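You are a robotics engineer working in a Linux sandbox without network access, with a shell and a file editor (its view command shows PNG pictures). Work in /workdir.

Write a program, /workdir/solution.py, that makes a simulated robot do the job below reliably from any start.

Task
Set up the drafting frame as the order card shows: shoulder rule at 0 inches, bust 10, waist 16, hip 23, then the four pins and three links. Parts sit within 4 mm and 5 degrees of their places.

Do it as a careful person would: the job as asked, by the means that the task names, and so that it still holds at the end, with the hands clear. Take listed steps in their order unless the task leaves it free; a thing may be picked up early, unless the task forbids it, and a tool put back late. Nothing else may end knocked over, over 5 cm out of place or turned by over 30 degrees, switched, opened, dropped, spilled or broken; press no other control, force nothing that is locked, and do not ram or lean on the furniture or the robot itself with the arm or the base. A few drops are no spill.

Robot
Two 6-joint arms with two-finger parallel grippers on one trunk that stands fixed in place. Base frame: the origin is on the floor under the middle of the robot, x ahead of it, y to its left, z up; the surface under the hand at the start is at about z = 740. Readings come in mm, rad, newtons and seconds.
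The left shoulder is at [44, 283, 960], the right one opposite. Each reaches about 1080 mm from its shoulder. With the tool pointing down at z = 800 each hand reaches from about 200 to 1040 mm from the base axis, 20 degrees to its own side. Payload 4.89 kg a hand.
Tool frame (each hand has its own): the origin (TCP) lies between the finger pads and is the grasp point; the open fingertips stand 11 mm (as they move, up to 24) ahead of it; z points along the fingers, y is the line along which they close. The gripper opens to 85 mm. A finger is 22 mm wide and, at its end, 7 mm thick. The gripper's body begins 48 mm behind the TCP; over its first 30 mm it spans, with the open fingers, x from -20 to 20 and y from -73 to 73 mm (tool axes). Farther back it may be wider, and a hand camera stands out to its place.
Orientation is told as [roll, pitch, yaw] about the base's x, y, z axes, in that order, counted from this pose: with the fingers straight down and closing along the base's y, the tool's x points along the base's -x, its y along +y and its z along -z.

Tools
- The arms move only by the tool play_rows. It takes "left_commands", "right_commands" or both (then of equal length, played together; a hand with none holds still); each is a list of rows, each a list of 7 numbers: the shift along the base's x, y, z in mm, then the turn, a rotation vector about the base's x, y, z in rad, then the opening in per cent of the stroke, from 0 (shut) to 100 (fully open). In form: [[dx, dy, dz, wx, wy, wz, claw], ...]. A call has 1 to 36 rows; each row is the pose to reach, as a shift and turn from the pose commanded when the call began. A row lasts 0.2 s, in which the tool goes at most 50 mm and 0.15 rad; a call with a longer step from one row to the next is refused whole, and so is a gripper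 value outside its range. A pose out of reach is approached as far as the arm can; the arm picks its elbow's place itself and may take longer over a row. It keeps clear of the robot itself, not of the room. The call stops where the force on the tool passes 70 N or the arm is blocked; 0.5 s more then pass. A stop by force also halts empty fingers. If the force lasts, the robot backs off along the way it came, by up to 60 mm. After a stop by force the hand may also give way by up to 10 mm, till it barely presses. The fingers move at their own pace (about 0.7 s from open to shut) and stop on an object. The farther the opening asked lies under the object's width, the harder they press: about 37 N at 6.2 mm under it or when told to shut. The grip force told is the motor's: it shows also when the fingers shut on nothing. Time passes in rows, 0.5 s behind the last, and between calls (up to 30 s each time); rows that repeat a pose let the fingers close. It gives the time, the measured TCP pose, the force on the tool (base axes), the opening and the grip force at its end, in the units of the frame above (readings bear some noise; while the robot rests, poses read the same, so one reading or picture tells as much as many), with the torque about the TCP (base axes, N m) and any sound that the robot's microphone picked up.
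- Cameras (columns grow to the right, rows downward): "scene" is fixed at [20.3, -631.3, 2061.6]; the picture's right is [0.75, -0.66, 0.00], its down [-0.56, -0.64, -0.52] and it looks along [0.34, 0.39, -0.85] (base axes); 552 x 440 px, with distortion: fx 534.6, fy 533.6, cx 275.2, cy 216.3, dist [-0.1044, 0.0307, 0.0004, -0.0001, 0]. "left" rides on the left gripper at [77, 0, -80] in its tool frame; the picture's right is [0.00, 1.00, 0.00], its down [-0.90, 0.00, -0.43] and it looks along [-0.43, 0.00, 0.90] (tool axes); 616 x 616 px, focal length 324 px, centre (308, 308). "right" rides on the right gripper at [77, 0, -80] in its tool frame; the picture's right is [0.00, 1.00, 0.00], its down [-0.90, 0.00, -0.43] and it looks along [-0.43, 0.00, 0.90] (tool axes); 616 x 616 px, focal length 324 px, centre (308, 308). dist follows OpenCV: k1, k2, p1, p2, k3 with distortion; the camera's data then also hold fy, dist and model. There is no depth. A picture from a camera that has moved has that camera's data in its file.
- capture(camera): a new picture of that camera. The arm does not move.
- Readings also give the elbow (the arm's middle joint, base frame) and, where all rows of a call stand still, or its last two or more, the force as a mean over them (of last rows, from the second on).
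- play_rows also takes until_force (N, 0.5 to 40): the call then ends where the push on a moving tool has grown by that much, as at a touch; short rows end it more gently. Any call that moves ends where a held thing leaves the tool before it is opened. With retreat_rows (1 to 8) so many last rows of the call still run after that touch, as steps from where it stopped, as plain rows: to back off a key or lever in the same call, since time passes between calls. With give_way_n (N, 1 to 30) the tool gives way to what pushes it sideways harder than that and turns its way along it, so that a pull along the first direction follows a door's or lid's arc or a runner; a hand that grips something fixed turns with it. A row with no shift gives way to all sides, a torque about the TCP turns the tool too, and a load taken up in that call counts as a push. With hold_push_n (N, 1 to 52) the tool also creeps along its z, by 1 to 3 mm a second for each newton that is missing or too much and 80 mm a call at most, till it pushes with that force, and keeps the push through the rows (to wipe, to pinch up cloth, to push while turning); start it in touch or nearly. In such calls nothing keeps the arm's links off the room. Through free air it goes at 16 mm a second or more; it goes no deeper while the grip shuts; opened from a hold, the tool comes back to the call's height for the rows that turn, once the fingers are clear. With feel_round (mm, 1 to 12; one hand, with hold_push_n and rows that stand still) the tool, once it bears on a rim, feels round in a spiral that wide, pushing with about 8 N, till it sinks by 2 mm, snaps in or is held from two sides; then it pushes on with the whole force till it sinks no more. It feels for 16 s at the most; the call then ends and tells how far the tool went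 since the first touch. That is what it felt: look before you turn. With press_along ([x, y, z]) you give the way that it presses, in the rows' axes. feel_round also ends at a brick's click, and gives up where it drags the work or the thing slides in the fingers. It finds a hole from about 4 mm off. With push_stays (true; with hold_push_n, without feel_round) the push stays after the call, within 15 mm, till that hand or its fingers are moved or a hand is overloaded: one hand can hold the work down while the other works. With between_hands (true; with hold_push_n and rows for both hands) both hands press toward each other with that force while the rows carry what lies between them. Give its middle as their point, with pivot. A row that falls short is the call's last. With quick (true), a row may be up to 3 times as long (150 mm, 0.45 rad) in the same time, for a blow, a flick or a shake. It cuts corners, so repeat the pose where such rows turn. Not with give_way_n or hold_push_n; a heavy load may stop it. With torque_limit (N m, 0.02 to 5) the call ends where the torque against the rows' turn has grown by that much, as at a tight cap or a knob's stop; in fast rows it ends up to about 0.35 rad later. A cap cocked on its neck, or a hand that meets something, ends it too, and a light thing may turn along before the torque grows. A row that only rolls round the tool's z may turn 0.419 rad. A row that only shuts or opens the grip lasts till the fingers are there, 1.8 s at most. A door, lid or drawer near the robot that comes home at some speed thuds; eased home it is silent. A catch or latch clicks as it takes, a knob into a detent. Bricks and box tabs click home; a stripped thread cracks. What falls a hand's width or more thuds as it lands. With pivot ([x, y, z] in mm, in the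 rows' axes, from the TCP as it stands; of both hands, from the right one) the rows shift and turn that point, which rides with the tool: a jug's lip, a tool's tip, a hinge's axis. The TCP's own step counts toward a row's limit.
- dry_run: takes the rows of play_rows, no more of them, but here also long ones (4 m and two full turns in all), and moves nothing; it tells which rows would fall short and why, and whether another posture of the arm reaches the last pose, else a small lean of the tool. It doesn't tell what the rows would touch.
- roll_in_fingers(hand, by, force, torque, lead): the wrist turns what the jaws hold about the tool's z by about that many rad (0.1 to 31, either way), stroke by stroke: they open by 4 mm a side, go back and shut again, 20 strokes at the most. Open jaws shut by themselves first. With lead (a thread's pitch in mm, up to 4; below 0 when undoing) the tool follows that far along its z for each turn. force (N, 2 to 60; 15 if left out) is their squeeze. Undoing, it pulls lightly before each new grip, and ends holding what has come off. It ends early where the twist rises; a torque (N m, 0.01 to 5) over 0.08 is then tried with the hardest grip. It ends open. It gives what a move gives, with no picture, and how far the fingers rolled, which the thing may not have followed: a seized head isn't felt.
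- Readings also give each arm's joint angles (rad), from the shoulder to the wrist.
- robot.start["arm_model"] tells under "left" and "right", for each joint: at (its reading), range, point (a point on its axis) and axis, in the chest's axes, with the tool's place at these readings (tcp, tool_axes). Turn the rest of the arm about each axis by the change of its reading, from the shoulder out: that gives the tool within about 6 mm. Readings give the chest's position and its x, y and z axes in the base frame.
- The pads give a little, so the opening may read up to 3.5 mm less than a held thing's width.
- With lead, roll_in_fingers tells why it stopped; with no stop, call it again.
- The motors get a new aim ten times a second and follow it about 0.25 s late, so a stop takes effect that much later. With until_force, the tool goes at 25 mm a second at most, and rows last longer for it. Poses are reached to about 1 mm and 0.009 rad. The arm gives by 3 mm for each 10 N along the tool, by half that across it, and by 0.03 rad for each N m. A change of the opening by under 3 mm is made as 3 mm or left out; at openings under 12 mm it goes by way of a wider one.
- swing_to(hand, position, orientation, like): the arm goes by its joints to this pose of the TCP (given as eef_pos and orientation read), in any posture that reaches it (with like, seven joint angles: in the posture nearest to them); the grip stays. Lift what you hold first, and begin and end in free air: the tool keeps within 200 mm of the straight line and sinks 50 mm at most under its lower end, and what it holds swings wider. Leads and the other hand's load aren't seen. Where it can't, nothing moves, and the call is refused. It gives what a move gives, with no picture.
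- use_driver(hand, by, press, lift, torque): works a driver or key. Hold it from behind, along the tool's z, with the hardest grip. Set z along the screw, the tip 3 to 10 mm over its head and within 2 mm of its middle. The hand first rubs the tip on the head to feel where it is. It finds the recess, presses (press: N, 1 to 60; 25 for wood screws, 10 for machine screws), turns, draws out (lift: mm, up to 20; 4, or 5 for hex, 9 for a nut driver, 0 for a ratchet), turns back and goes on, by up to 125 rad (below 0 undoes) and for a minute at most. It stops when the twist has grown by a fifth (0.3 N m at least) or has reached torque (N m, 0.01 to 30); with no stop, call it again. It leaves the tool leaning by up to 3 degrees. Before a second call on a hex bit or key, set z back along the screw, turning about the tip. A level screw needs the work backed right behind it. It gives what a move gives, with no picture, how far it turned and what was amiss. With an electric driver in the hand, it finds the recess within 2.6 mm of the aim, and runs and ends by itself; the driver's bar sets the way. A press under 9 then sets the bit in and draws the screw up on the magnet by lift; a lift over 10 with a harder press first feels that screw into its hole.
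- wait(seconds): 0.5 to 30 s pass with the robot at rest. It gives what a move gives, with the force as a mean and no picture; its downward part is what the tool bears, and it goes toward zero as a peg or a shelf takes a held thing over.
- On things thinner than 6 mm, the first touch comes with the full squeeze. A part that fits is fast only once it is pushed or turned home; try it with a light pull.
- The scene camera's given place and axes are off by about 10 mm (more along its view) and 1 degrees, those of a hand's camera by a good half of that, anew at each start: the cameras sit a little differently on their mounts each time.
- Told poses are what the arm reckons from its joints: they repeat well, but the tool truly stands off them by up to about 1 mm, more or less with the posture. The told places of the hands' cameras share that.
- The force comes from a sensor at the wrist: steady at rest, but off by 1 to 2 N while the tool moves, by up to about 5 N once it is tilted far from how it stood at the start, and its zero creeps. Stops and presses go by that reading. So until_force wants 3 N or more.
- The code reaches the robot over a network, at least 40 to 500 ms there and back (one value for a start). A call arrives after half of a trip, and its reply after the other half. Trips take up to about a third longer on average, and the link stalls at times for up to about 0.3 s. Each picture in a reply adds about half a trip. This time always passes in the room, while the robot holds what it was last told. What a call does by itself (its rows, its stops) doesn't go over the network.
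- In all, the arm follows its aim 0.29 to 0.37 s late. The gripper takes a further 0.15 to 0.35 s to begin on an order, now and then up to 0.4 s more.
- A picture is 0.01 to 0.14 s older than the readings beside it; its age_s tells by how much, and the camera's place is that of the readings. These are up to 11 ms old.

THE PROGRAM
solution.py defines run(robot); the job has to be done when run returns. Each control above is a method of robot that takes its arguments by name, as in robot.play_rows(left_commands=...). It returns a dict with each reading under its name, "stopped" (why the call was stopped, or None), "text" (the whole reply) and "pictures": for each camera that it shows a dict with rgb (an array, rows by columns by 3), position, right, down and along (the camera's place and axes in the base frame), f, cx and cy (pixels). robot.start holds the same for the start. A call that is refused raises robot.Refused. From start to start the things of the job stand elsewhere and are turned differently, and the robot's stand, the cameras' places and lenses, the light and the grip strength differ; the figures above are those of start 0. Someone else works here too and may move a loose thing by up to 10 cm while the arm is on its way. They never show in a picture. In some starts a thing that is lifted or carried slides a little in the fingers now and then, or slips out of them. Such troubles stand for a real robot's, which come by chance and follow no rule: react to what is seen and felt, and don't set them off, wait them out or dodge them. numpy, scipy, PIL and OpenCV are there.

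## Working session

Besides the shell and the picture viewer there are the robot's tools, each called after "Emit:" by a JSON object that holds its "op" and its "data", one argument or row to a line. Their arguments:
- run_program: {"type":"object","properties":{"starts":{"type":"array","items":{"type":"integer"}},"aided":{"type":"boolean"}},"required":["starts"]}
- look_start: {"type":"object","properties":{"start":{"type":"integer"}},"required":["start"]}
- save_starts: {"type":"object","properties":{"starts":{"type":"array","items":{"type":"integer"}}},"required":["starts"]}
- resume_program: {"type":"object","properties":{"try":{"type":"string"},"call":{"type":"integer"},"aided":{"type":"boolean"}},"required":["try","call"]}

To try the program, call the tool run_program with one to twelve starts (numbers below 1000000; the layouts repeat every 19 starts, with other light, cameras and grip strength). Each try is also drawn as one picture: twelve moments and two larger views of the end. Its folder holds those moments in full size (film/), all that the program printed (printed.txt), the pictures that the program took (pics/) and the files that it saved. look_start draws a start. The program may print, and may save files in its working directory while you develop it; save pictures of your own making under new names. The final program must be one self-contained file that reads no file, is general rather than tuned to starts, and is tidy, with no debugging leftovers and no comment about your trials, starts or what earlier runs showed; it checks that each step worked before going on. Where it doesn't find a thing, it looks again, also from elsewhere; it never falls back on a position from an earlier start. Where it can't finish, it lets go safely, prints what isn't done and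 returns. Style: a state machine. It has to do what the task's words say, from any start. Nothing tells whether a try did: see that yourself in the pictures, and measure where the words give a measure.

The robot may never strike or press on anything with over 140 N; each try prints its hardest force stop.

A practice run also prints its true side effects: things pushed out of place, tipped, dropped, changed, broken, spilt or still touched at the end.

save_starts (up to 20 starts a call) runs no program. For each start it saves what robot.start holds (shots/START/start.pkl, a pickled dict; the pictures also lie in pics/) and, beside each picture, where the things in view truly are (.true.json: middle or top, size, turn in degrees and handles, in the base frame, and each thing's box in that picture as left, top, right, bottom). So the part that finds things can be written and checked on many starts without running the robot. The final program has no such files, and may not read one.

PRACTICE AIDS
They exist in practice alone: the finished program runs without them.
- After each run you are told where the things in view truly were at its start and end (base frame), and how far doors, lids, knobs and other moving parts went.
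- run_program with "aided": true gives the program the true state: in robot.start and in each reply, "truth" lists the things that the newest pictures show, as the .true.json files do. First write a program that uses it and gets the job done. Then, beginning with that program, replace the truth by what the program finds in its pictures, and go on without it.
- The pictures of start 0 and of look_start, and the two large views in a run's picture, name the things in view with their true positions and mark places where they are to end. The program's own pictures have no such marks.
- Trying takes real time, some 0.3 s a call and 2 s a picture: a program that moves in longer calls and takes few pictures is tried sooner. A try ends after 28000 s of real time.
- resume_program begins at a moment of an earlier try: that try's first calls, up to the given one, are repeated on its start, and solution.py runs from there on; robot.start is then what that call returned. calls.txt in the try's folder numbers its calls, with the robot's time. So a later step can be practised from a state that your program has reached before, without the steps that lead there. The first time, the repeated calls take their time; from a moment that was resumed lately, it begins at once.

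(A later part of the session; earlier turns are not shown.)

View /workdir/tmp/m1.png

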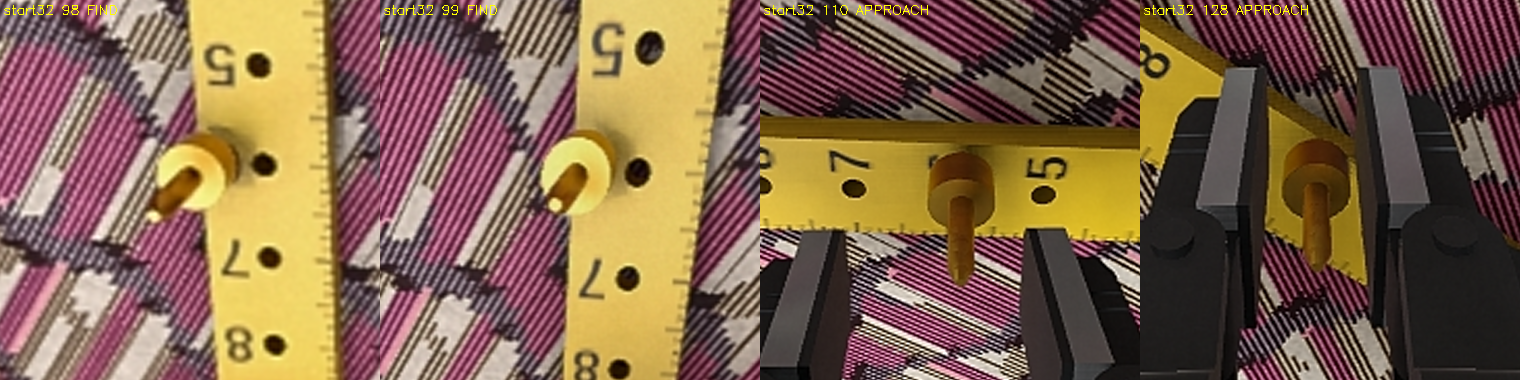

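View /workdir/tmp/m.png

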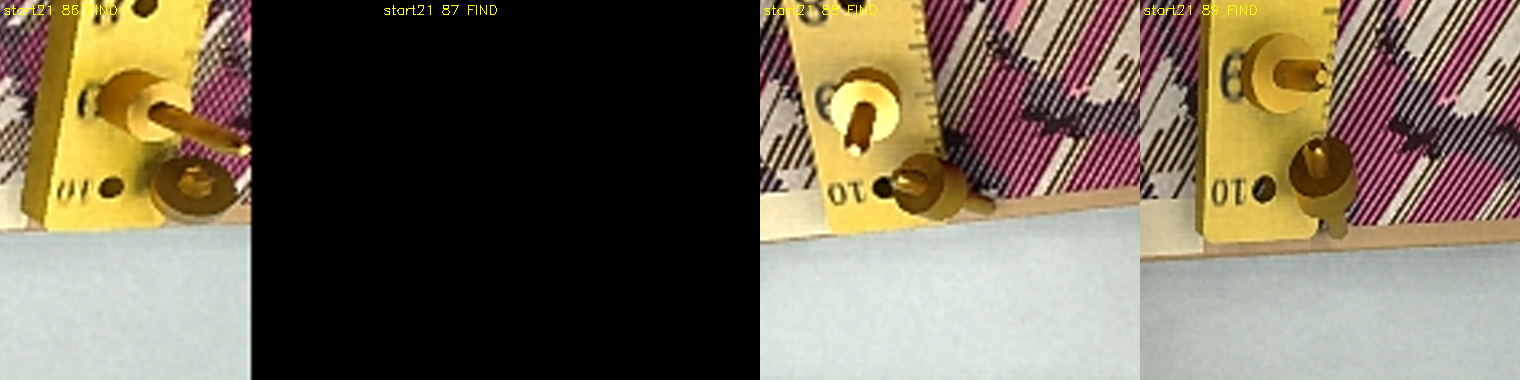

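```bash
cd /workdir && wc -l src/*.py && cat src/a_geometry.py
```

```text
  216 src/a_geometry.py
  576 src/b_vision.py
  167 src/c_arm.py
  265 src/d_bench.py
  265 src/e_plan.py
  548 src/f_job.py
 2037 total
"""Set up the drafting frame: four rules on their studs, four pins, three links.

Lengths are in mm and angles in rad.  A pose is a 4 x 4 matrix in the base frame.
The board's own x runs along the rules, away from the robot; its y runs to the left.
"""
import functools
import itertools
from collections import namedtuple
from enum import Enum, auto

import cv2
import numpy as np
from scipy.optimize import least_squares
from scipy.spatial.transform import Rotation

INCH = 25.4
DEGREE = np.pi / 180

# The order card: each rule's inch mark on the board and the hole that takes its pin,
# then the links with the rules that they join and the layer in which they lie.
RULE_INCHES = {"shoulder": 0, "bust": 10, "waist": 16, "hip": 23}
RULE_HOLES = {"shoulder": 7, "bust": 9, "waist": 7, "hip": 10}
LINK_ORDER = (("long", "shoulder", "bust", 0), ("medium", "waist", "hip", 0),
              ("short", "bust", "waist", 1))

NOMINAL_TABLE = 740.0
BOARD_SIZE = (355.0, 665.0, 14.0)
CLOTH_X, CLOTH_Y = (-95.4, 174.5), (-325.5, 314.6)
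SCALE_X, SCALE_Y = (-175.5, -157.4), (-304.8, 304.8)
STUD_X, STUD_HEIGHT = (-146.4, -108.3), 15.0
RULE_SIZE = (327.0, 32.0, 10.0)
RULE_STUD_HOLES = (-153.8, -115.7)
RULE_PIN_HOLES = {n: -103.0 + n * INCH for n in range(5, 11)}
HOLE_RADIUS = 3.2
LINK_WIDTH, LINK_HEIGHT, LINK_OVERHANG = 20.0, 9.0, 14.0
PIN_SHORT, PIN_COLLAR, PIN_LONG, PIN_RADIUS, PIN_SHAFT = 14.5, 5.5, 28.5, 8.0, 6.0
RULE_TRAY_SIZE, LINK_TRAY_SIZE = (350.0, 230.0, 12.0), (310.0, 190.0, 16.0)
CARD_FOOT, CARD_LEAN, CARD_HALF_WIDTH = (195.0, 0.0, -14.0), 25 * DEGREE, 270.0
LINK_TRAY_HOLES = [(x, -68.0) for x in (-120.0, -60.0, 0.0, 60.0)]
PIN_PLACES = {name: RULE_PIN_HOLES[hole] for name, hole in RULE_HOLES.items()}


# ------------------------------------------------------------------ poses

def shift(x=0.0, y=0.0, z=0.0):
    pose = np.eye(4)
    pose[:3, 3] = x, y, z
    return pose


def twist(step):
    """The pose made of a shift and a rotation vector."""
    pose = shift(*step[:3])
    pose[:3, :3] = cv2.Rodrigues(np.array(step[3:], float))[0]
    return pose


def spin(axis, angle):
    return twist([0, 0, 0] + [angle * (axis == name) for name in "xyz"])


def inverse(pose):
    back = np.eye(4)
    back[:3, :3] = pose[:3, :3].T
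    back[:3, 3] = -pose[:3, 3] @ pose[:3, :3]
    return back


def moved(pose, points):
    return np.asarray(points, float) @ pose[:3, :3].T + pose[:3, 3]


def place_of(pose):
    return pose[:3, 3].copy()


def placed_at(pose, point):
    """The same orientation at another place."""
    pose = pose.copy()
    pose[:3, 3] = point
    return pose


def raised(pose, height):
    return shift(z=height) @ pose


def turn_between(first, second):
    return Rotation.from_matrix(second[:3, :3] @ first[:3, :3].T).as_rotvec()


def blend(first, second, share):
    turn = twist([0, 0, 0, *(share * turn_between(first, second))])
    return placed_at(turn @ first, (1 - share) * place_of(first) + share * place_of(second))


def heading(pose):
    return np.arctan2(pose[1, 0], pose[0, 0])


def levelled(pose):
    return shift(*place_of(pose)) @ spin("z", heading(pose))


def wrapped(angle):
    return (angle + np.pi) % (2 * np.pi) - np.pi


def unit(vectors):
    return vectors / np.maximum(np.linalg.norm(vectors, axis=-1, keepdims=True), 1e-9)


def distance(first, second):
    return float(np.linalg.norm(place_of(first) - place_of(second)))


def ramp(value, zero, one):
    return np.clip((value - zero) / (one - zero), 0, 1)


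def station_y(inches):
    return (11.5 - inches) * INCH


Box = namedtuple("Box", "pose half")


def depth_outside(boxes, points, wider=0.0):
    """How far each point lies outside the nearest box (below 0 inside one)."""
    least = np.full(len(points), 1e3)
    for box in boxes:
        local = (points - box.pose[:3, 3]) @ box.pose[:3, :3]
        grown = box.half + wider * (np.abs(box.pose[2, :3]) < 0.7)
        least = np.minimum(least, (np.abs(local) - grown).max(axis=1))
    return least


def hidden_by(boxes, eye, points):
    """Which points cannot be seen from the eye because a box is in between."""
    ends = points - 1.5 * unit(points - eye)
    hidden = np.zeros(len(points), bool)
    for box in boxes:
        back = inverse(box.pose)
        start = moved(back, eye)
        way = moved(back, ends) - start
        way[np.abs(way) < 1e-9] = 1e-9
        low, high = (-box.half - start) / way, (box.half - start) / way
        enter, leave = np.minimum(low, high).max(axis=1), np.maximum(low, high).min(axis=1)
        hidden |= (enter < leave) & (enter < 1) & (leave > 0)
    return hidden


# ------------------------------------------------------------------ the hand

DOWN = np.diag([-1.0, 1.0, -1.0, 1.0])
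CAMERA_MOUNT = shift(76.8, 0, -80.5) @ spin("y", -25.5 * DEGREE) @ spin("z", np.pi / 2)
FULL_GAP = 85.0
PAD_HALF = 11.0


def pointing_down(yaw=0.0, lean=0.0):
    """A tool orientation; with a lean above 0 the fingers point away from the camera."""
    return spin("z", yaw) @ spin("y", -lean) @ DOWN


def fingertip(gap):
    """How far the fingertips stand ahead of the TCP."""
    return float(np.interp(gap, (0, 16, 32, 51, 68, 85), (23.7, 24.0, 23.3, 21.0, 17.0, 10.8)))


def frustum(front, back):
    """The corners of a solid between two rectangles, each (x from, x to, y from, y to, z)."""
    return np.array([[[(x, y, face[4]) for y in face[2:4]] for x in face[:2]]
                     for face in (front, back)], float)


def hand_solids(gap):
    """The hand as convex solids in the tool frame, each with the room that it should keep."""
    tip, pad = fingertip(gap), gap / 2
    elbow_y, elbow_z = np.interp(gap, (0, 32, 85), (61, 67, 68)), np.interp(gap, (0, 32, 85), (-62, -72, -90))
    finger = [
        (frustum((-11, 11, pad, pad + 7, tip), (-11, 11, pad, pad + 7, tip - 38)), 0.8),
        (frustum((-11, 11, pad + 7, pad + 12, tip - 6), (-11, 11, pad + 7, pad + 14, tip - 40)), 1.0),
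        (frustum((-15, 15, pad + 1, pad + 20, tip - 36), (-16, 16, pad + 1, pad + 33, tip - 46)), 3.0),
        (frustum((-19, 19, pad + 1, pad + 33, tip - 46), (-19, 19, 5, elbow_y, elbow_z)), 4.0),
    ]
    body = [
        (frustum((-19, 19, -22, 22, -46), (-19, 19, -42, 42, -85)), 4.0),
        (frustum((-38, 38, -16, 16, -100), (-42, 42, -18, 18, -290)), 5.0),
        (frustum((-16, 16, -38, 38, -100), (-18, 18, -42, 42, -290)), 5.0),
        (frustum((-55, -30, -20, 20, -80), (-55, -30, -20, 20, -120)), 5.0),
        (frustum((62, 92, -18, 18, -82), (62, 100, -18, 18, -114)), 6.0),
    ]
    return finger + [(corners * (1, -1, 1), room) for corners, room in finger] + body


def surface_points(corners, spacing):
    """Points all over the faces of an eight-cornered solid."""
    points, on_face = corners, np.zeros((1, 1, 1), bool)
    for axis in range(3):
        first, last = np.take(points, [0], axis), np.take(points, [1], axis)
        count = int(np.linalg.norm(last - first, axis=-1).max() / spacing) + 2
        share = np.linspace(0, 1, count).reshape([-1 if k == axis else 1 for k in range(4)])
        points = first + share * (last - first)
        on_face = on_face | (share[..., 0] % 1 == 0)
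    return points[on_face]


@functools.lru_cache(maxsize=None)
def hand_points(gap):
    """Points on the hand in the tool frame, and the room that each should keep."""
    groups = [(surface_points(corners, 6.0 if room < 2 else 13.0), room)
              for corners, room in hand_solids(gap)]
    return (np.vstack([points for points, _ in groups]),
            np.concatenate([np.full(len(points), room) for points, room in groups]))
```

```bash
cd /workdir && cat src/b_vision.py
```

```text
# ------------------------------------------------------------------ colours

def chroma(rgb):
    """Red and blue against green, as log ratios, which light and shade leave alone."""
    logs = np.log(np.asarray(rgb, np.float32) + 6)
    return logs[..., 0] - logs[..., 1], logs[..., 2] - logs[..., 1]


def unglared(rgb):
    """Colours without most of the white that glare adds to a glossy part."""
    white = rgb.min(axis=-1, keepdims=True)
    return rgb - np.clip(white - 45, 0, 0.6 * white)


def is_cloth(rgb):
    red, blue = chroma(rgb)
    return ramp(red, 0.25, 0.4) * ramp(blue, -0.05, 0.05) * ramp(red - blue, 0.05, 0.2)


def is_wood(rgb):
    red, blue = chroma(rgb)
    return ramp(red - blue, 0.2, 0.35) * ramp(blue, -0.08, -0.18) * ramp(blue, -1.1, -0.85)


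def is_green(rgb):
    red, blue = chroma(unglared(rgb))
    return ramp(red, -0.25, -0.45) * ramp(blue, -0.1, -0.25)


def is_blue(rgb):
    red, blue = chroma(unglared(rgb))
    return ramp(red, -0.2, -0.35) * ramp(blue, 0.1, 0.25)


def is_yellow(rgb):
    red, blue = chroma(unglared(rgb))
    return ramp(blue, -0.55, -0.85) * ramp(red, -0.15, -0.02) * ramp(red + 0.35 * blue, 0.04, -0.06)


def is_brass(rgb):
    red, blue = chroma(rgb)
    return np.maximum(ramp(blue, -0.65, -0.95) * ramp(red, -0.15, 0.0) * ramp(red, 0.75, 0.6), is_yellow(rgb))


def is_glare(rgb):
    """Bright, and white or pale yellow."""
    red, blue = chroma(rgb)
    return ramp(rgb[..., 1], 170, 200) * ramp(red, 0.16, 0.11) * ramp(red - blue, -0.02, 0.0)


def is_grey(rgb):
    red, blue = chroma(rgb)
    return ramp(np.abs(red) + np.abs(blue), 0.4, 0.25)


def is_white(image):
    """Grey and brighter than the rest of the picture's grey."""
    grey, light = is_grey(image), image.min(axis=-1)
    usual = np.median(light[(grey > 0.5) & (light >= np.median(light))], overwrite_input=True)
    return grey * ramp(light / np.nan_to_num(usual, nan=255.0), 0.5, 1.5)


def is_dark(image):
    """Grey and much darker than the picture as a whole."""
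    red = image[..., 0]
    return is_grey(image) * ramp(red / max(np.percentile(red, 70), 1.0), 0.72, 0.52)


def is_tray(image):
    """Anything that is not the bare table."""
    return np.maximum(1 - is_grey(image), is_dark(image))


# An edge test takes the colours just inside and just outside an edge and tells how well they fit.

def brighter_inside(inner, outer):
    return ramp((inner.min(axis=-1) + 10) / (outer.min(axis=-1) + 10), 1.02, 1.15)


def darker_inside(inner, outer):
    return ramp((outer.max(axis=-1) + 10) / (inner.max(axis=-1) + 10), 1.05, 1.25)


def link_edge(inner, outer):
    return darker_inside(inner, outer) * (0.3 + 0.7 * is_grey(inner))


def slot_edge(inner, outer):
    return is_grey(outer)


def any_edge(inner, outer):
    return np.ones(inner.shape[:-1])


def cloth_edge(inner, outer):
    return is_wood(outer) * (1 - 0.9 * is_wood(inner))


def pin_edge(inner, outer):
    """Brass looks yellow, but nearly black in the hand's shade and white where it glares."""
    shade = ramp((outer.max(axis=-1) + 10) / (inner.max(axis=-1) + 10), 1.3, 2.2) * (inner[..., 0] > inner[..., 2])
    yellower = ramp(chroma(outer)[1] - chroma(inner)[1], 0.2, 0.5) * (inner[..., 0] > inner[..., 1])
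    glare = is_glare(inner) * (1 - is_glare(outer))
    return np.maximum(is_brass(inner), 0.6 * np.max([shade, yellower, glare], axis=0)) * (1 - 0.7 * is_brass(outer))


def tray_edge(inner, outer):
    return is_grey(outer) * (1 - is_grey(inner))


def rule_edge(colour, inner, outer):
    """Where glare has washed the colour out, brightness still counts for a little."""
    washed = ramp(inner.min(axis=-1), 150, 190) * brighter_inside(inner, outer)
    return np.maximum(colour(inner), 0.3 * washed) * (1 - 0.8 * colour(outer))


# ------------------------------------------------------------------ pictures

class View:
    """A picture with its camera's pose and a mask of the hand that carries the camera."""

    def __init__(self, picture, gap=None):
        self.image = cv2.GaussianBlur(picture["rgb"].astype(np.float32), (0, 0), 0.7)
        axes = np.column_stack([picture["right"], picture["down"], picture["along"]])
        self.told = shift(*picture["position"])
        self.told[:3, :3] = Rotation.from_matrix(axes).as_matrix()
        self.focal = picture["f"]
        self.centre = np.array([picture["cx"], picture["cy"]]) - 0.5
        self.gap = gap
        self.remount(np.eye(4), margin=40)

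    def remount(self, correction, margin=4):
        """Correct the told camera pose, and mask the hand with a margin in pixels."""
        self.pose = self.told @ correction
        self.eye = place_of(self.pose)
        self.tool = self.told @ inverse(CAMERA_MOUNT)
        hand = np.zeros(self.image.shape[:2], np.uint8)
        for corners, _ in hand_solids(self.gap) if self.gap is not None else ():
            pixels, depth = self.project(moved(self.tool, corners.reshape(-1, 3)))
            if depth.min() > 8:
                cv2.fillConvexPoly(hand, cv2.convexHull(pixels.round().astype(np.int32)), 1)
        self.open = 1 - cv2.dilate(hand, np.ones((2 * margin + 1,) * 2, np.uint8))
        self.open[:3] = self.open[-3:] = self.open[:, :3] = self.open[:, -3:] = 0

    def project(self, points):
        """The pixels of points, and their depths."""
        local = (points - self.eye) @ self.pose[:3, :3]
        depth = local[..., 2]
        pixels = local[..., :2] / np.maximum(depth, 1.0)[..., None] * self.focal + self.centre
        return np.clip(pixels, -2e4, 2e4), depth

    def on_level(self, pixels, height, pose=None):
        """Where the rays through pixels meet a level plane."""
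        pose = self.pose if pose is None else pose
        flat = (np.asarray(pixels, float) - self.centre) / self.focal
        rays = np.concatenate([flat, np.ones_like(flat[..., :1])], axis=-1) @ pose[:3, :3].T
        return pose[:3, 3] + rays * ((height - pose[2, 3]) / rays[..., 2])[..., None]

    def sees(self, points):
        pixels, depth = self.project(points)
        return (depth > 10) & (sampled(self.open, pixels[None], cv2.INTER_NEAREST)[0] > 0)


def sampled(image, pixels, how=cv2.INTER_LINEAR):
    return cv2.remap(image, pixels.astype(np.float32), None, how)


def along_sight(view, pose, rise):
    """A pose that is so much higher and looks the same in a view."""
    sight = view.eye - place_of(pose)
    return shift(*(sight * rise / sight[2])) @ pose


class Chart:
    """A level rectangle of the table, on which pictures are laid flat; rows run along x."""

    def __init__(self, centre, half, step):
        self.step = step
        self.corner = np.asarray(centre, float) - (half[0], half[1], 0)
        rows, columns = np.meshgrid(np.arange(int(2 * half[0] / step)),
                                    np.arange(int(2 * half[1] / step)), indexing="ij")
        self.points = self.point(rows, columns)

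    def point(self, row, column):
        return self.corner + self.step * np.stack([row, column, 0 * row], axis=-1)

    def lay(self, view, image):
        pixels, depth = view.project(self.points)
        seen = (sampled(view.open, pixels, cv2.INTER_NEAREST) > 0) & (depth > 10)
        return sampled(image, pixels), seen

    def merge(self, views, colour):
        """The mean of a colour test over the views, and where any of them looked."""
        total = count = 0.0
        for view in views:
            value, seen = self.lay(view, colour(view.image).astype(np.float32))
            total, count = total + value * seen, count + seen
        return (total / np.maximum(count, 1)).astype(np.float32), (count > 0).astype(np.float32)


def find_rectangles(chart, value, seen, size, angles, count=1, band=9.0, coverage=0.8):
    """Places where a rectangle of this size stands out in a chart: (score, pose), best first."""
    length, width, rim = (max(1, int(round(mm / chart.step))) for mm in (size[0], size[1], band))
    layers = np.dstack([value * seen, seen]).astype(np.float32)
    side = int(np.hypot(*value.shape)) + 1
    middle = (np.array(value.shape[::-1]) - 1) / 2
    found = []
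    for angle in angles:
        cos, sin = np.cos(angle), np.sin(angle)
        to_chart = np.array([[cos, sin, 0.0], [-sin, cos, 0.0]])
        to_chart[:, 2] = middle - to_chart[:, :2] @ (side / 2, side / 2)
        turned = cv2.warpAffine(layers, to_chart, (side, side),
                                flags=cv2.INTER_LINEAR | cv2.WARP_INVERSE_MAP)
        inside, flank, cap = (cv2.blur(turned, box, borderType=cv2.BORDER_CONSTANT)
                              for box in ((width - 1, length - 1), (rim, length), (width, rim)))
        flanks = sum(np.roll(flank, way * ((width + rim) // 2 + 1), axis=1) for way in (-1, 1))
        caps = sum(np.roll(cap, way * ((length + rim) // 2 + 1), axis=0) for way in (-1, 1))
        means = [sums[..., 0] / np.maximum(sums[..., 1], 0.1) for sums in (inside, flanks, caps)]
        score = (means[0] - (means[1] + means[2]) / 2) * ramp(inside[..., 1], 0.1, coverage)
        for _ in range(count):
            _, best, _, (column, row) = cv2.minMaxLoc(score)
            x, y = to_chart @ (column, row, 1)
            found.append((best, shift(*chart.point(y, x)) @ spin("z", angle)))
            score[max(row - length // 2, 0):row + length // 2,
                  max(column - width // 2, 0):column + width // 2 + 1] = 0
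    kept = []
    for score, pose in sorted(found, key=lambda item: -item[0]):
        offsets = [np.abs(place_of(inverse(other) @ pose)[:2]) for _, other in kept]
        if len(kept) < count and all((offset > (size[0] / 2, 0.75 * size[1])).any() for offset in offsets):
            kept.append((score, pose))
    return kept


# ------------------------------------------------------------------ camera calibration

def cloth_matches(views, chart, half, search):
    """Pixel pairs (view, pixel, other view, pixel) that show the same spot of the cloth."""
    maps = []
    for view in views:
        image, seen = chart.lay(view, cv2.GaussianBlur(view.image, (0, 0), 0.8 * chart.step))
        cloth = cv2.morphologyEx((is_cloth(image) > 0.5).astype(np.uint8), cv2.MORPH_CLOSE,
                                 np.ones((int(32 / chart.step) | 1,) * 2, np.uint8))
        usable = cv2.erode(cloth * seen, np.ones((2 * half + 1,) * 2, np.uint8), borderValue=0)
        light = np.log(image[..., 1] + 10)
        light -= cv2.GaussianBlur(light, (0, 0), 6 / chart.step)
        maps.append((cv2.GaussianBlur(light, (0, 0), 0.8 / chart.step), usable))
    wide = half + search
    spots = itertools.product(*(range(wide, n - wide, int(26 / chart.step)) for n in chart.points.shape[:2]))
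    pairs = []
    for (row, column), (a, b) in itertools.product(spots, itertools.combinations(range(len(views)), 2)):
        if not (maps[a][1][row, column] and maps[b][1][row, column]):
            continue
        patch = maps[a][0][row - half:row + half + 1, column - half:column + half + 1]
        window = maps[b][0][row - wide:row + wide + 1, column - wide:column + wide + 1]
        match = cv2.matchTemplate(window, patch, cv2.TM_CCOEFF_NORMED)
        _, best, _, (j, i) = cv2.minMaxLoc(match)
        if best < 0.6 or not (0 < i < 2 * search and 0 < j < 2 * search):
            continue
        top = match[i - 1:i + 2, j - 1:j + 2].astype(float)
        slope = np.array([top[2, 1] - top[0, 1], top[1, 2] - top[1, 0]]) / 2
        mixed = (top[2, 2] + top[0, 0] - top[0, 2] - top[2, 0]) / 4
        curve = [[top[2, 1] + top[0, 1] - 2 * best, mixed], [mixed, top[1, 2] + top[1, 0] - 2 * best]]
        fine = np.clip(-np.linalg.lstsq(curve, slope, rcond=None)[0], -1, 1)
        other = chart.point(row + i - search + fine[0], column + j - search + fine[1])
        pairs.append((a, *views[a].project(chart.points[row, column])[0], b, *views[b].project(other)[0]))
    return np.array(pairs).reshape(-1, 6)


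def calibrate(views, spot):
    """How a hand's camera really sits, from views of the cloth around a spot.

    Returns the correction of its told pose, the cloth's height and the error left in mm.
    """
    unknowns = np.array([0, 0, 0, 0, 0, 0, spot[2]], float)

    def mismatch(values, pairs):
        ends = np.zeros((2, len(pairs), 3))
        for number, view in enumerate(views):
            pose = view.told @ twist(values[:6])
            for end in (0, 1):
                own = pairs[:, 3 * end] == number
                ends[end, own] = view.on_level(pairs[own, 3 * end + 1:3 * end + 3], values[6], pose)
        return (ends[0] - ends[1])[:, :2].ravel()

    for step, half, search in ((1.5, 16, 22), (0.7, 20, 6), (0.5, 24, 3)):
        pairs = cloth_matches(views, Chart((*spot[:2], unknowns[6]), (200, 220), step), half, search)
        if len(pairs) < 40:
            return np.eye(4), spot[2], np.inf
        for scale in (6 * step, 2 * step, 0.5 * step):
            unknowns = least_squares(mismatch, unknowns, loss="cauchy", f_scale=scale, args=(pairs,),
                                     x_scale=[1, 1, 1, 0.005, 0.005, 0.005, 1]).x
        for view in views:
            view.remount(twist(unknowns[:6]))
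    error = np.median(np.hypot(*mismatch(unknowns, pairs).reshape(-1, 2).T))
    return twist(unknowns[:6]), unknowns[6], error


# ------------------------------------------------------------------ shapes and their outlines

Edge = namedtuple("Edge", "name points tangents outward test")
ENDS = ("near end", "far end")


def flat_edge(name, points, outward, height, test):
    """An edge in a plane of constant z, from its points and outward directions in that plane."""
    points, outward = np.asarray(points, float), np.asarray(outward, float)
    outward = np.column_stack([np.broadcast_to(outward, points.shape), np.zeros(len(points))])
    return Edge(name, np.column_stack([points, np.full(len(points), height)]),
                np.cross([0, 0, 1], outward), outward, test)


def line_edge(name, start, end, outward, height, test, spacing=3.0):
    count = max(int(np.hypot(end[0] - start[0], end[1] - start[1]) / spacing), 2)
    return flat_edge(name, np.linspace(start, end, count), outward, height, test)


def hole_edge(name, x, y, height, test, stretch=0.0):
    angles = (np.arange(14) + 0.25) * 2 * np.pi / 14
    outward = np.column_stack([np.cos(angles), np.sin(angles)])
    points = (x, y) + HOLE_RADIUS * outward + np.sign(outward) * (stretch, 0)
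    return flat_edge(name, points, outward, height, test)


class Slab:
    """A flat part, its origin in its middle, with marks such as holes on its top."""

    enough = 0.5

    def __init__(self, size, colour, test, marks, corner=3.5, use_foot=True):
        self.half = np.array(size) / 2
        self.colour, self.marks, self.use_foot = colour, marks, use_foot
        x, y, z = self.half
        self.rims = []
        for way in (-1, 1):
            self.rims += [
                line_edge("side", (corner - x, way * y), (x - corner, way * y), (0, way), z, test),
                line_edge(ENDS[way > 0], (way * x, corner - y), (way * x, y - corner), (way, 0), z, test, y / 9)]

    def edges(self, view, pose):
        """The edges that the view shows: the foot of a rim where its wall faces the camera."""
        eye = moved(inverse(pose), view.eye)
        shown = list(self.marks)
        for rim in self.rims:
            facing = unit(eye - rim.points[0]) @ rim.outward[0]
            if facing < 0.02:
                shown.append(rim)
            elif self.use_foot:
                shown.append(rim._replace(points=rim.points * (1, 1, -1)))
        return shown

    def evidence(self, found):
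        """How well a fit is borne out: by the sides, and by the ends and holes in view."""
        shares = [found.support(*names) for names in (["side"], ["hole"], ENDS) if found.seen(*names) > 5]
        return (min(shares) + np.mean(shares)) / 2 if len(shares) > 1 else 0.0

    def boxes(self, pose):
        return [Box(pose, self.half)]


class BoardShape:
    """The drafting board, its origin in the middle of its top: the scale strip and the cloth."""

    def __init__(self, ticks):
        (near, far), (right, left) = SCALE_X, SCALE_Y
        self.marks = [line_edge("scale", (far, right + 2), (far, left - 2), (1, 0), 0, brighter_inside),
                      line_edge("cloth", (CLOTH_X[0], CLOTH_Y[0]), (CLOTH_X[0], CLOTH_Y[1]), (-1, 0), 0, cloth_edge)]
        for way, scale_y, cloth_y in zip((-1, 1), SCALE_Y, CLOTH_Y):
            self.marks += [
                line_edge("end", (near + 2, scale_y), (far - 2, scale_y), (0, way), 0, brighter_inside, 1.0),
                line_edge("cloth", (CLOTH_X[0], cloth_y), (CLOTH_X[1] - 15, cloth_y), (0, way), 0, cloth_edge)]
            if ticks:
                points = [(far - back, station_y(inch) + 0.7 * way)
                          for inch in range(24) for back in (0.9, 1.5, 2.1, 2.7)]
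                self.marks.append(flat_edge("ticks", points, (0, way), 0, darker_inside))

    def edges(self, view, pose):
        return self.marks

    def boxes(self, pose):
        """The board itself and its rows of studs."""
        studs = np.array([(STUD_X[1] - STUD_X[0]) / 2 + 3, station_y(0) + 3, STUD_HEIGHT / 2])
        return [Box(raised(pose, -BOARD_SIZE[2] / 2), np.array(BOARD_SIZE) / 2),
                Box(pose @ shift(np.mean(STUD_X), 0, STUD_HEIGHT / 2), studs)]


class PinShape:
    """A pin, its origin in the middle of its collar and its z along its long end."""

    enough = 0.42

    def __init__(self):
        angles = np.arange(36) * np.pi / 18
        self.around = np.column_stack([np.cos(angles), np.sin(angles)])
        profiles = (((-PIN_SHORT, 1.5), (2 - PIN_SHORT, 3), (-PIN_COLLAR, 3)),
                    ((-PIN_COLLAR, PIN_RADIUS), (PIN_COLLAR, PIN_RADIUS)),
                    ((PIN_COLLAR, 3), (PIN_LONG - 4.5, 3), (PIN_LONG, 1)))
        self.solids = [np.array([(*(radius * way), z) for z, radius in profile for way in self.around])
                       for profile in profiles]

    def hulls(self, view, pose):
        """For each of its three pieces, the corners of the outline: (points, pixels)."""
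        hulls = []
        for points in self.solids:
            pixels = view.project(moved(pose, points))[0].astype(np.float32)
            order = cv2.convexHull(pixels, returnPoints=False).ravel()
            hulls.append((points[order], pixels[order]))
        return hulls

    def edges(self, view, pose):
        """Its outline, and within that the collar's rim and the shaft on the camera's side."""
        if view.project(place_of(pose))[1] < PIN_LONG + 10:
            return []
        hulls = self.hulls(view, pose)
        eye = moved(inverse(pose), view.eye)
        front = 2 if eye[2] > 0 else 0

        def beside(points, pieces):
            return np.array([all(cv2.pointPolygonTest(hulls[n][1], (float(u), float(v)), True) < -1.5 for n in pieces)
                             for u, v in view.project(moved(pose, points))[0]], bool)

        shown = []
        for piece, (corners, pixels) in enumerate(hulls):
            spans = np.roll(corners, -1, axis=0) - corners
            lengths = np.linalg.norm(np.roll(pixels, -1, axis=0) - pixels, axis=1)
            along = np.interp(np.arange(0.5, lengths.sum(), 2.0), np.r_[0, lengths.cumsum()],
                              np.arange(len(corners) + 1))
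            index = np.minimum(along.astype(int), len(corners) - 1)
            points = corners[index] + spans[index] * (along - index)[:, None]
            outward = unit(np.cross(spans[index], points - eye))
            outward *= np.sign(np.sum(outward * (points - corners.mean(axis=0)), axis=1))[:, None]
            free = beside(points, {0, 1, 2} - {piece})
            tip = (piece != 1) & (np.hypot(points[:, 0], points[:, 1]) < 2.8)
            for name, chosen, test in (("collar" if piece == 1 else "shaft", free & ~tip, pin_edge),
                                       ("tip", free & tip, pin_edge),
                                       ("inner", ~free & (piece == front), any_edge)):
                shown.append(Edge(name, points[chosen], unit(spans[index])[chosen], outward[chosen], test))
        rim = flat_edge("inner", PIN_RADIUS * self.around, self.around, np.sign(eye[2]) * PIN_COLLAR, any_edge)
        chosen = (np.sum(unit(eye - rim.points) * rim.outward, axis=1) > 0.25) & beside(rim.points, [front])
        return shown + [Edge("inner", rim.points[chosen], rim.tangents[chosen], rim.outward[chosen], any_edge)]

    def evidence(self, found):
        shares = [found.support(name) for name in ("collar", "shaft", "tip", "inner") if found.seen(name) > 3]
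        return np.mean(shares) if len(shares) > 1 else 0.0

    def boxes(self, pose):
        return [Box(pose, np.array([PIN_RADIUS, PIN_RADIUS, PIN_COLLAR])),
                Box(pose @ shift(z=(PIN_LONG - PIN_SHORT) / 2), np.array([3, 3, (PIN_LONG + PIN_SHORT) / 2]))]


def rule_shape(colour):
    holes = [hole_edge("hole", x, 0, RULE_SIZE[2] / 2, darker_inside)
             for x in (*RULE_STUD_HOLES, *RULE_PIN_HOLES.values())]
    test = brighter_inside if colour is is_white else functools.partial(rule_edge, colour)
    return Slab(RULE_SIZE, colour, test, holes, use_foot=False)


def link_shape(span):
    slots = [hole_edge(end, way * span / 2, 0, LINK_HEIGHT / 2, slot_edge, stretch=3.0)
             for way, end in zip((-1, 1), ENDS)]
    return Slab((span + 2 * LINK_OVERHANG, LINK_WIDTH, LINK_HEIGHT), is_dark, link_edge, slots, corner=5.0)


def tray_shape(size, holes=()):
    marks = [hole_edge("hole", x, y, size[2] / 2, darker_inside) for x, y in holes]
    return Slab(size, is_tray, tray_edge, marks)


RULE_COLOURS = {"shoulder": is_white, "bust": is_yellow, "waist": is_green, "hip": is_blue}
PIN = PinShape()
ROUGH_BOARD, BOARD = BoardShape(ticks=False), BoardShape(ticks=True)
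RULE_TRAY, LINK_TRAY = tray_shape(RULE_TRAY_SIZE), tray_shape(LINK_TRAY_SIZE, LINK_TRAY_HOLES)


# ------------------------------------------------------------------ fitting shapes to pictures

Traces = namedtuple("Traces", "names points normals targets found scale")


def trace_edges(shape, pose, view, reach, blockers):
    """Look across each visible edge point, up to reach mm, for the edge in the picture."""
    edges = [edge for edge in shape.edges(view, pose) if len(edge.points)]
    if not edges:
        return None
    owner = np.concatenate([np.full(len(edge.points), n) for n, edge in enumerate(edges)])
    points = moved(pose, np.vstack([edge.points for edge in edges]))
    visible = view.sees(points) & ~hidden_by(blockers, view.eye, points)
    if visible.sum() < 4:
        return None
    owner, points = owner[visible], points[visible]
    pixels, depth = view.project(points)
    along, out = (view.project(points + 0.2 * np.vstack(ways)[visible] @ pose[:3, :3].T)[0] - pixels
                  for ways in ([edge.tangents for edge in edges], [edge.outward for edge in edges]))
    normals = unit(along[:, ::-1] * (1, -1))
    normals *= np.where(np.sum(normals * out, axis=1) < 0, -1, 1)[:, None]
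    scale = view.focal / depth
    limit = np.clip(reach * scale, 2.0, 45.0)[:, None]
    steps = np.arange(-2 * int(limit.max()) - 7, 2 * int(limit.max()) + 8) / 2
    colours = sampled(view.image, pixels[:, None] + steps[None, :, None] * normals[:, None])
    change = np.linalg.norm(colours[:, 6:-2] - colours[:, 2:-6], axis=-1)
    inner, outer, steps = colours[:, :-8], colours[:, 8:], steps[4:-4]
    fitting = np.zeros(change.shape)
    for number in np.unique(owner):
        fitting[owner == number] = edges[number].test(inner[owner == number], outer[owner == number])
    contrast = change / (np.linalg.norm(inner + outer, axis=-1) / 2 + 40)
    peak = np.zeros(change.shape, bool)
    peak[:, 1:-1] = (change[:, 1:-1] >= change[:, :-2]) & (change[:, 1:-1] > change[:, 2:])
    usable = peak & (contrast > 0.05) & (fitting > 0.1) & (np.abs(steps) <= limit)
    merit = usable * np.sqrt(contrast) * fitting * np.exp(-0.7 * (steps / limit) ** 2)
    best, each = np.clip(merit.argmax(axis=1), 1, len(steps) - 2), np.arange(len(points))
    before, top, after = (change[each, best + k] for k in (-1, 0, 1))
    offset = steps[best] + np.clip(0.25 * (before - after) / np.minimum(before - 2 * top + after, -1e-6), -1, 1)
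    names = np.array([edge.name for edge in edges])[owner]
    return Traces(names, moved(inverse(pose), points), normals, pixels + offset[:, None] * normals,
                  merit.max(axis=1) > 0, scale)


def edge_errors(traces, pose, view):
    pixels, depth = view.project(moved(pose, traces.points))
    return np.sum(traces.normals * (pixels - traces.targets), axis=1), pixels, depth


class Fit:
    """A fitted pose, with the name of each edge point in view and whether the pictures bear it out."""

    def __init__(self, pose, names, hits):
        self.pose, self.names, self.hits = pose, names, hits

    def hits_on(self, names):
        return self.hits[np.isin(self.names, names)] if names else self.hits

    def seen(self, *names):
        return len(self.hits_on(names))

    def support(self, *names):
        return self.hits_on(names).sum() / max(self.seen(*names), 1)

    def merit(self):
        return int(self.hits.sum() - (~self.hits).sum())


def fit(shape, views, guess, spread, reach, blockers=(), pivot=None):
    """Fit a shape's edges to the views.

    spread: how far off the guess may be, along and about the axes of the pivot frame.
    reach: how far off the edges may lie at first.
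    """
    pivot = guess if pivot is None else pivot
    within = inverse(pivot) @ guess
    pose, step, stiffness = guess, np.zeros(6), 1 / np.square(spread)
    reaches = [reach * 0.55 ** k for k in range(8) if reach * 0.55 ** k > 1.0] + [1.0, 1.0]
    for reach in reaches:
        traced = [(view, traces) for view in views
                  for traces in [trace_edges(shape, pose, view, reach, blockers)] if traces]
        for share in (1.5, 0.9, 0.6):
            normal, gradient = np.diag(stiffness), stiffness * step
            for view, traces in traced:
                error, pixels, depth = edge_errors(traces, pose, view)
                cut = share * np.maximum(reach * traces.scale, 2.5)
                weight = traces.found * np.clip(1 - (error / cut) ** 2, 0, 1) ** 2
                inward = -np.sum(traces.normals * (pixels - view.centre), axis=1)
                pull = np.column_stack([view.focal * traces.normals, inward]) / depth[:, None]
                pull = pull @ view.pose[:3, :3].T @ pivot[:3, :3]
                lever = moved(inverse(pivot) @ pose, traces.points) - step[:3]
                rows = np.hstack([pull, np.cross(lever, pull)])
                normal = normal + rows.T @ (rows * weight[:, None])
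                gradient = gradient + rows.T @ (weight * error)
            step = step - np.linalg.solve(normal, gradient)
            pose = pivot @ twist(step) @ within
    names, hits = [np.array([], str)], [np.array([], bool)]
    for view, traces in traced:
        names.append(traces.names)
        hits.append(traces.found & (np.abs(edge_errors(traces, pose, view)[0]) < np.maximum(0.6 * traces.scale, 1.1)))
    return Fit(pose, np.concatenate(names), np.concatenate(hits))
```

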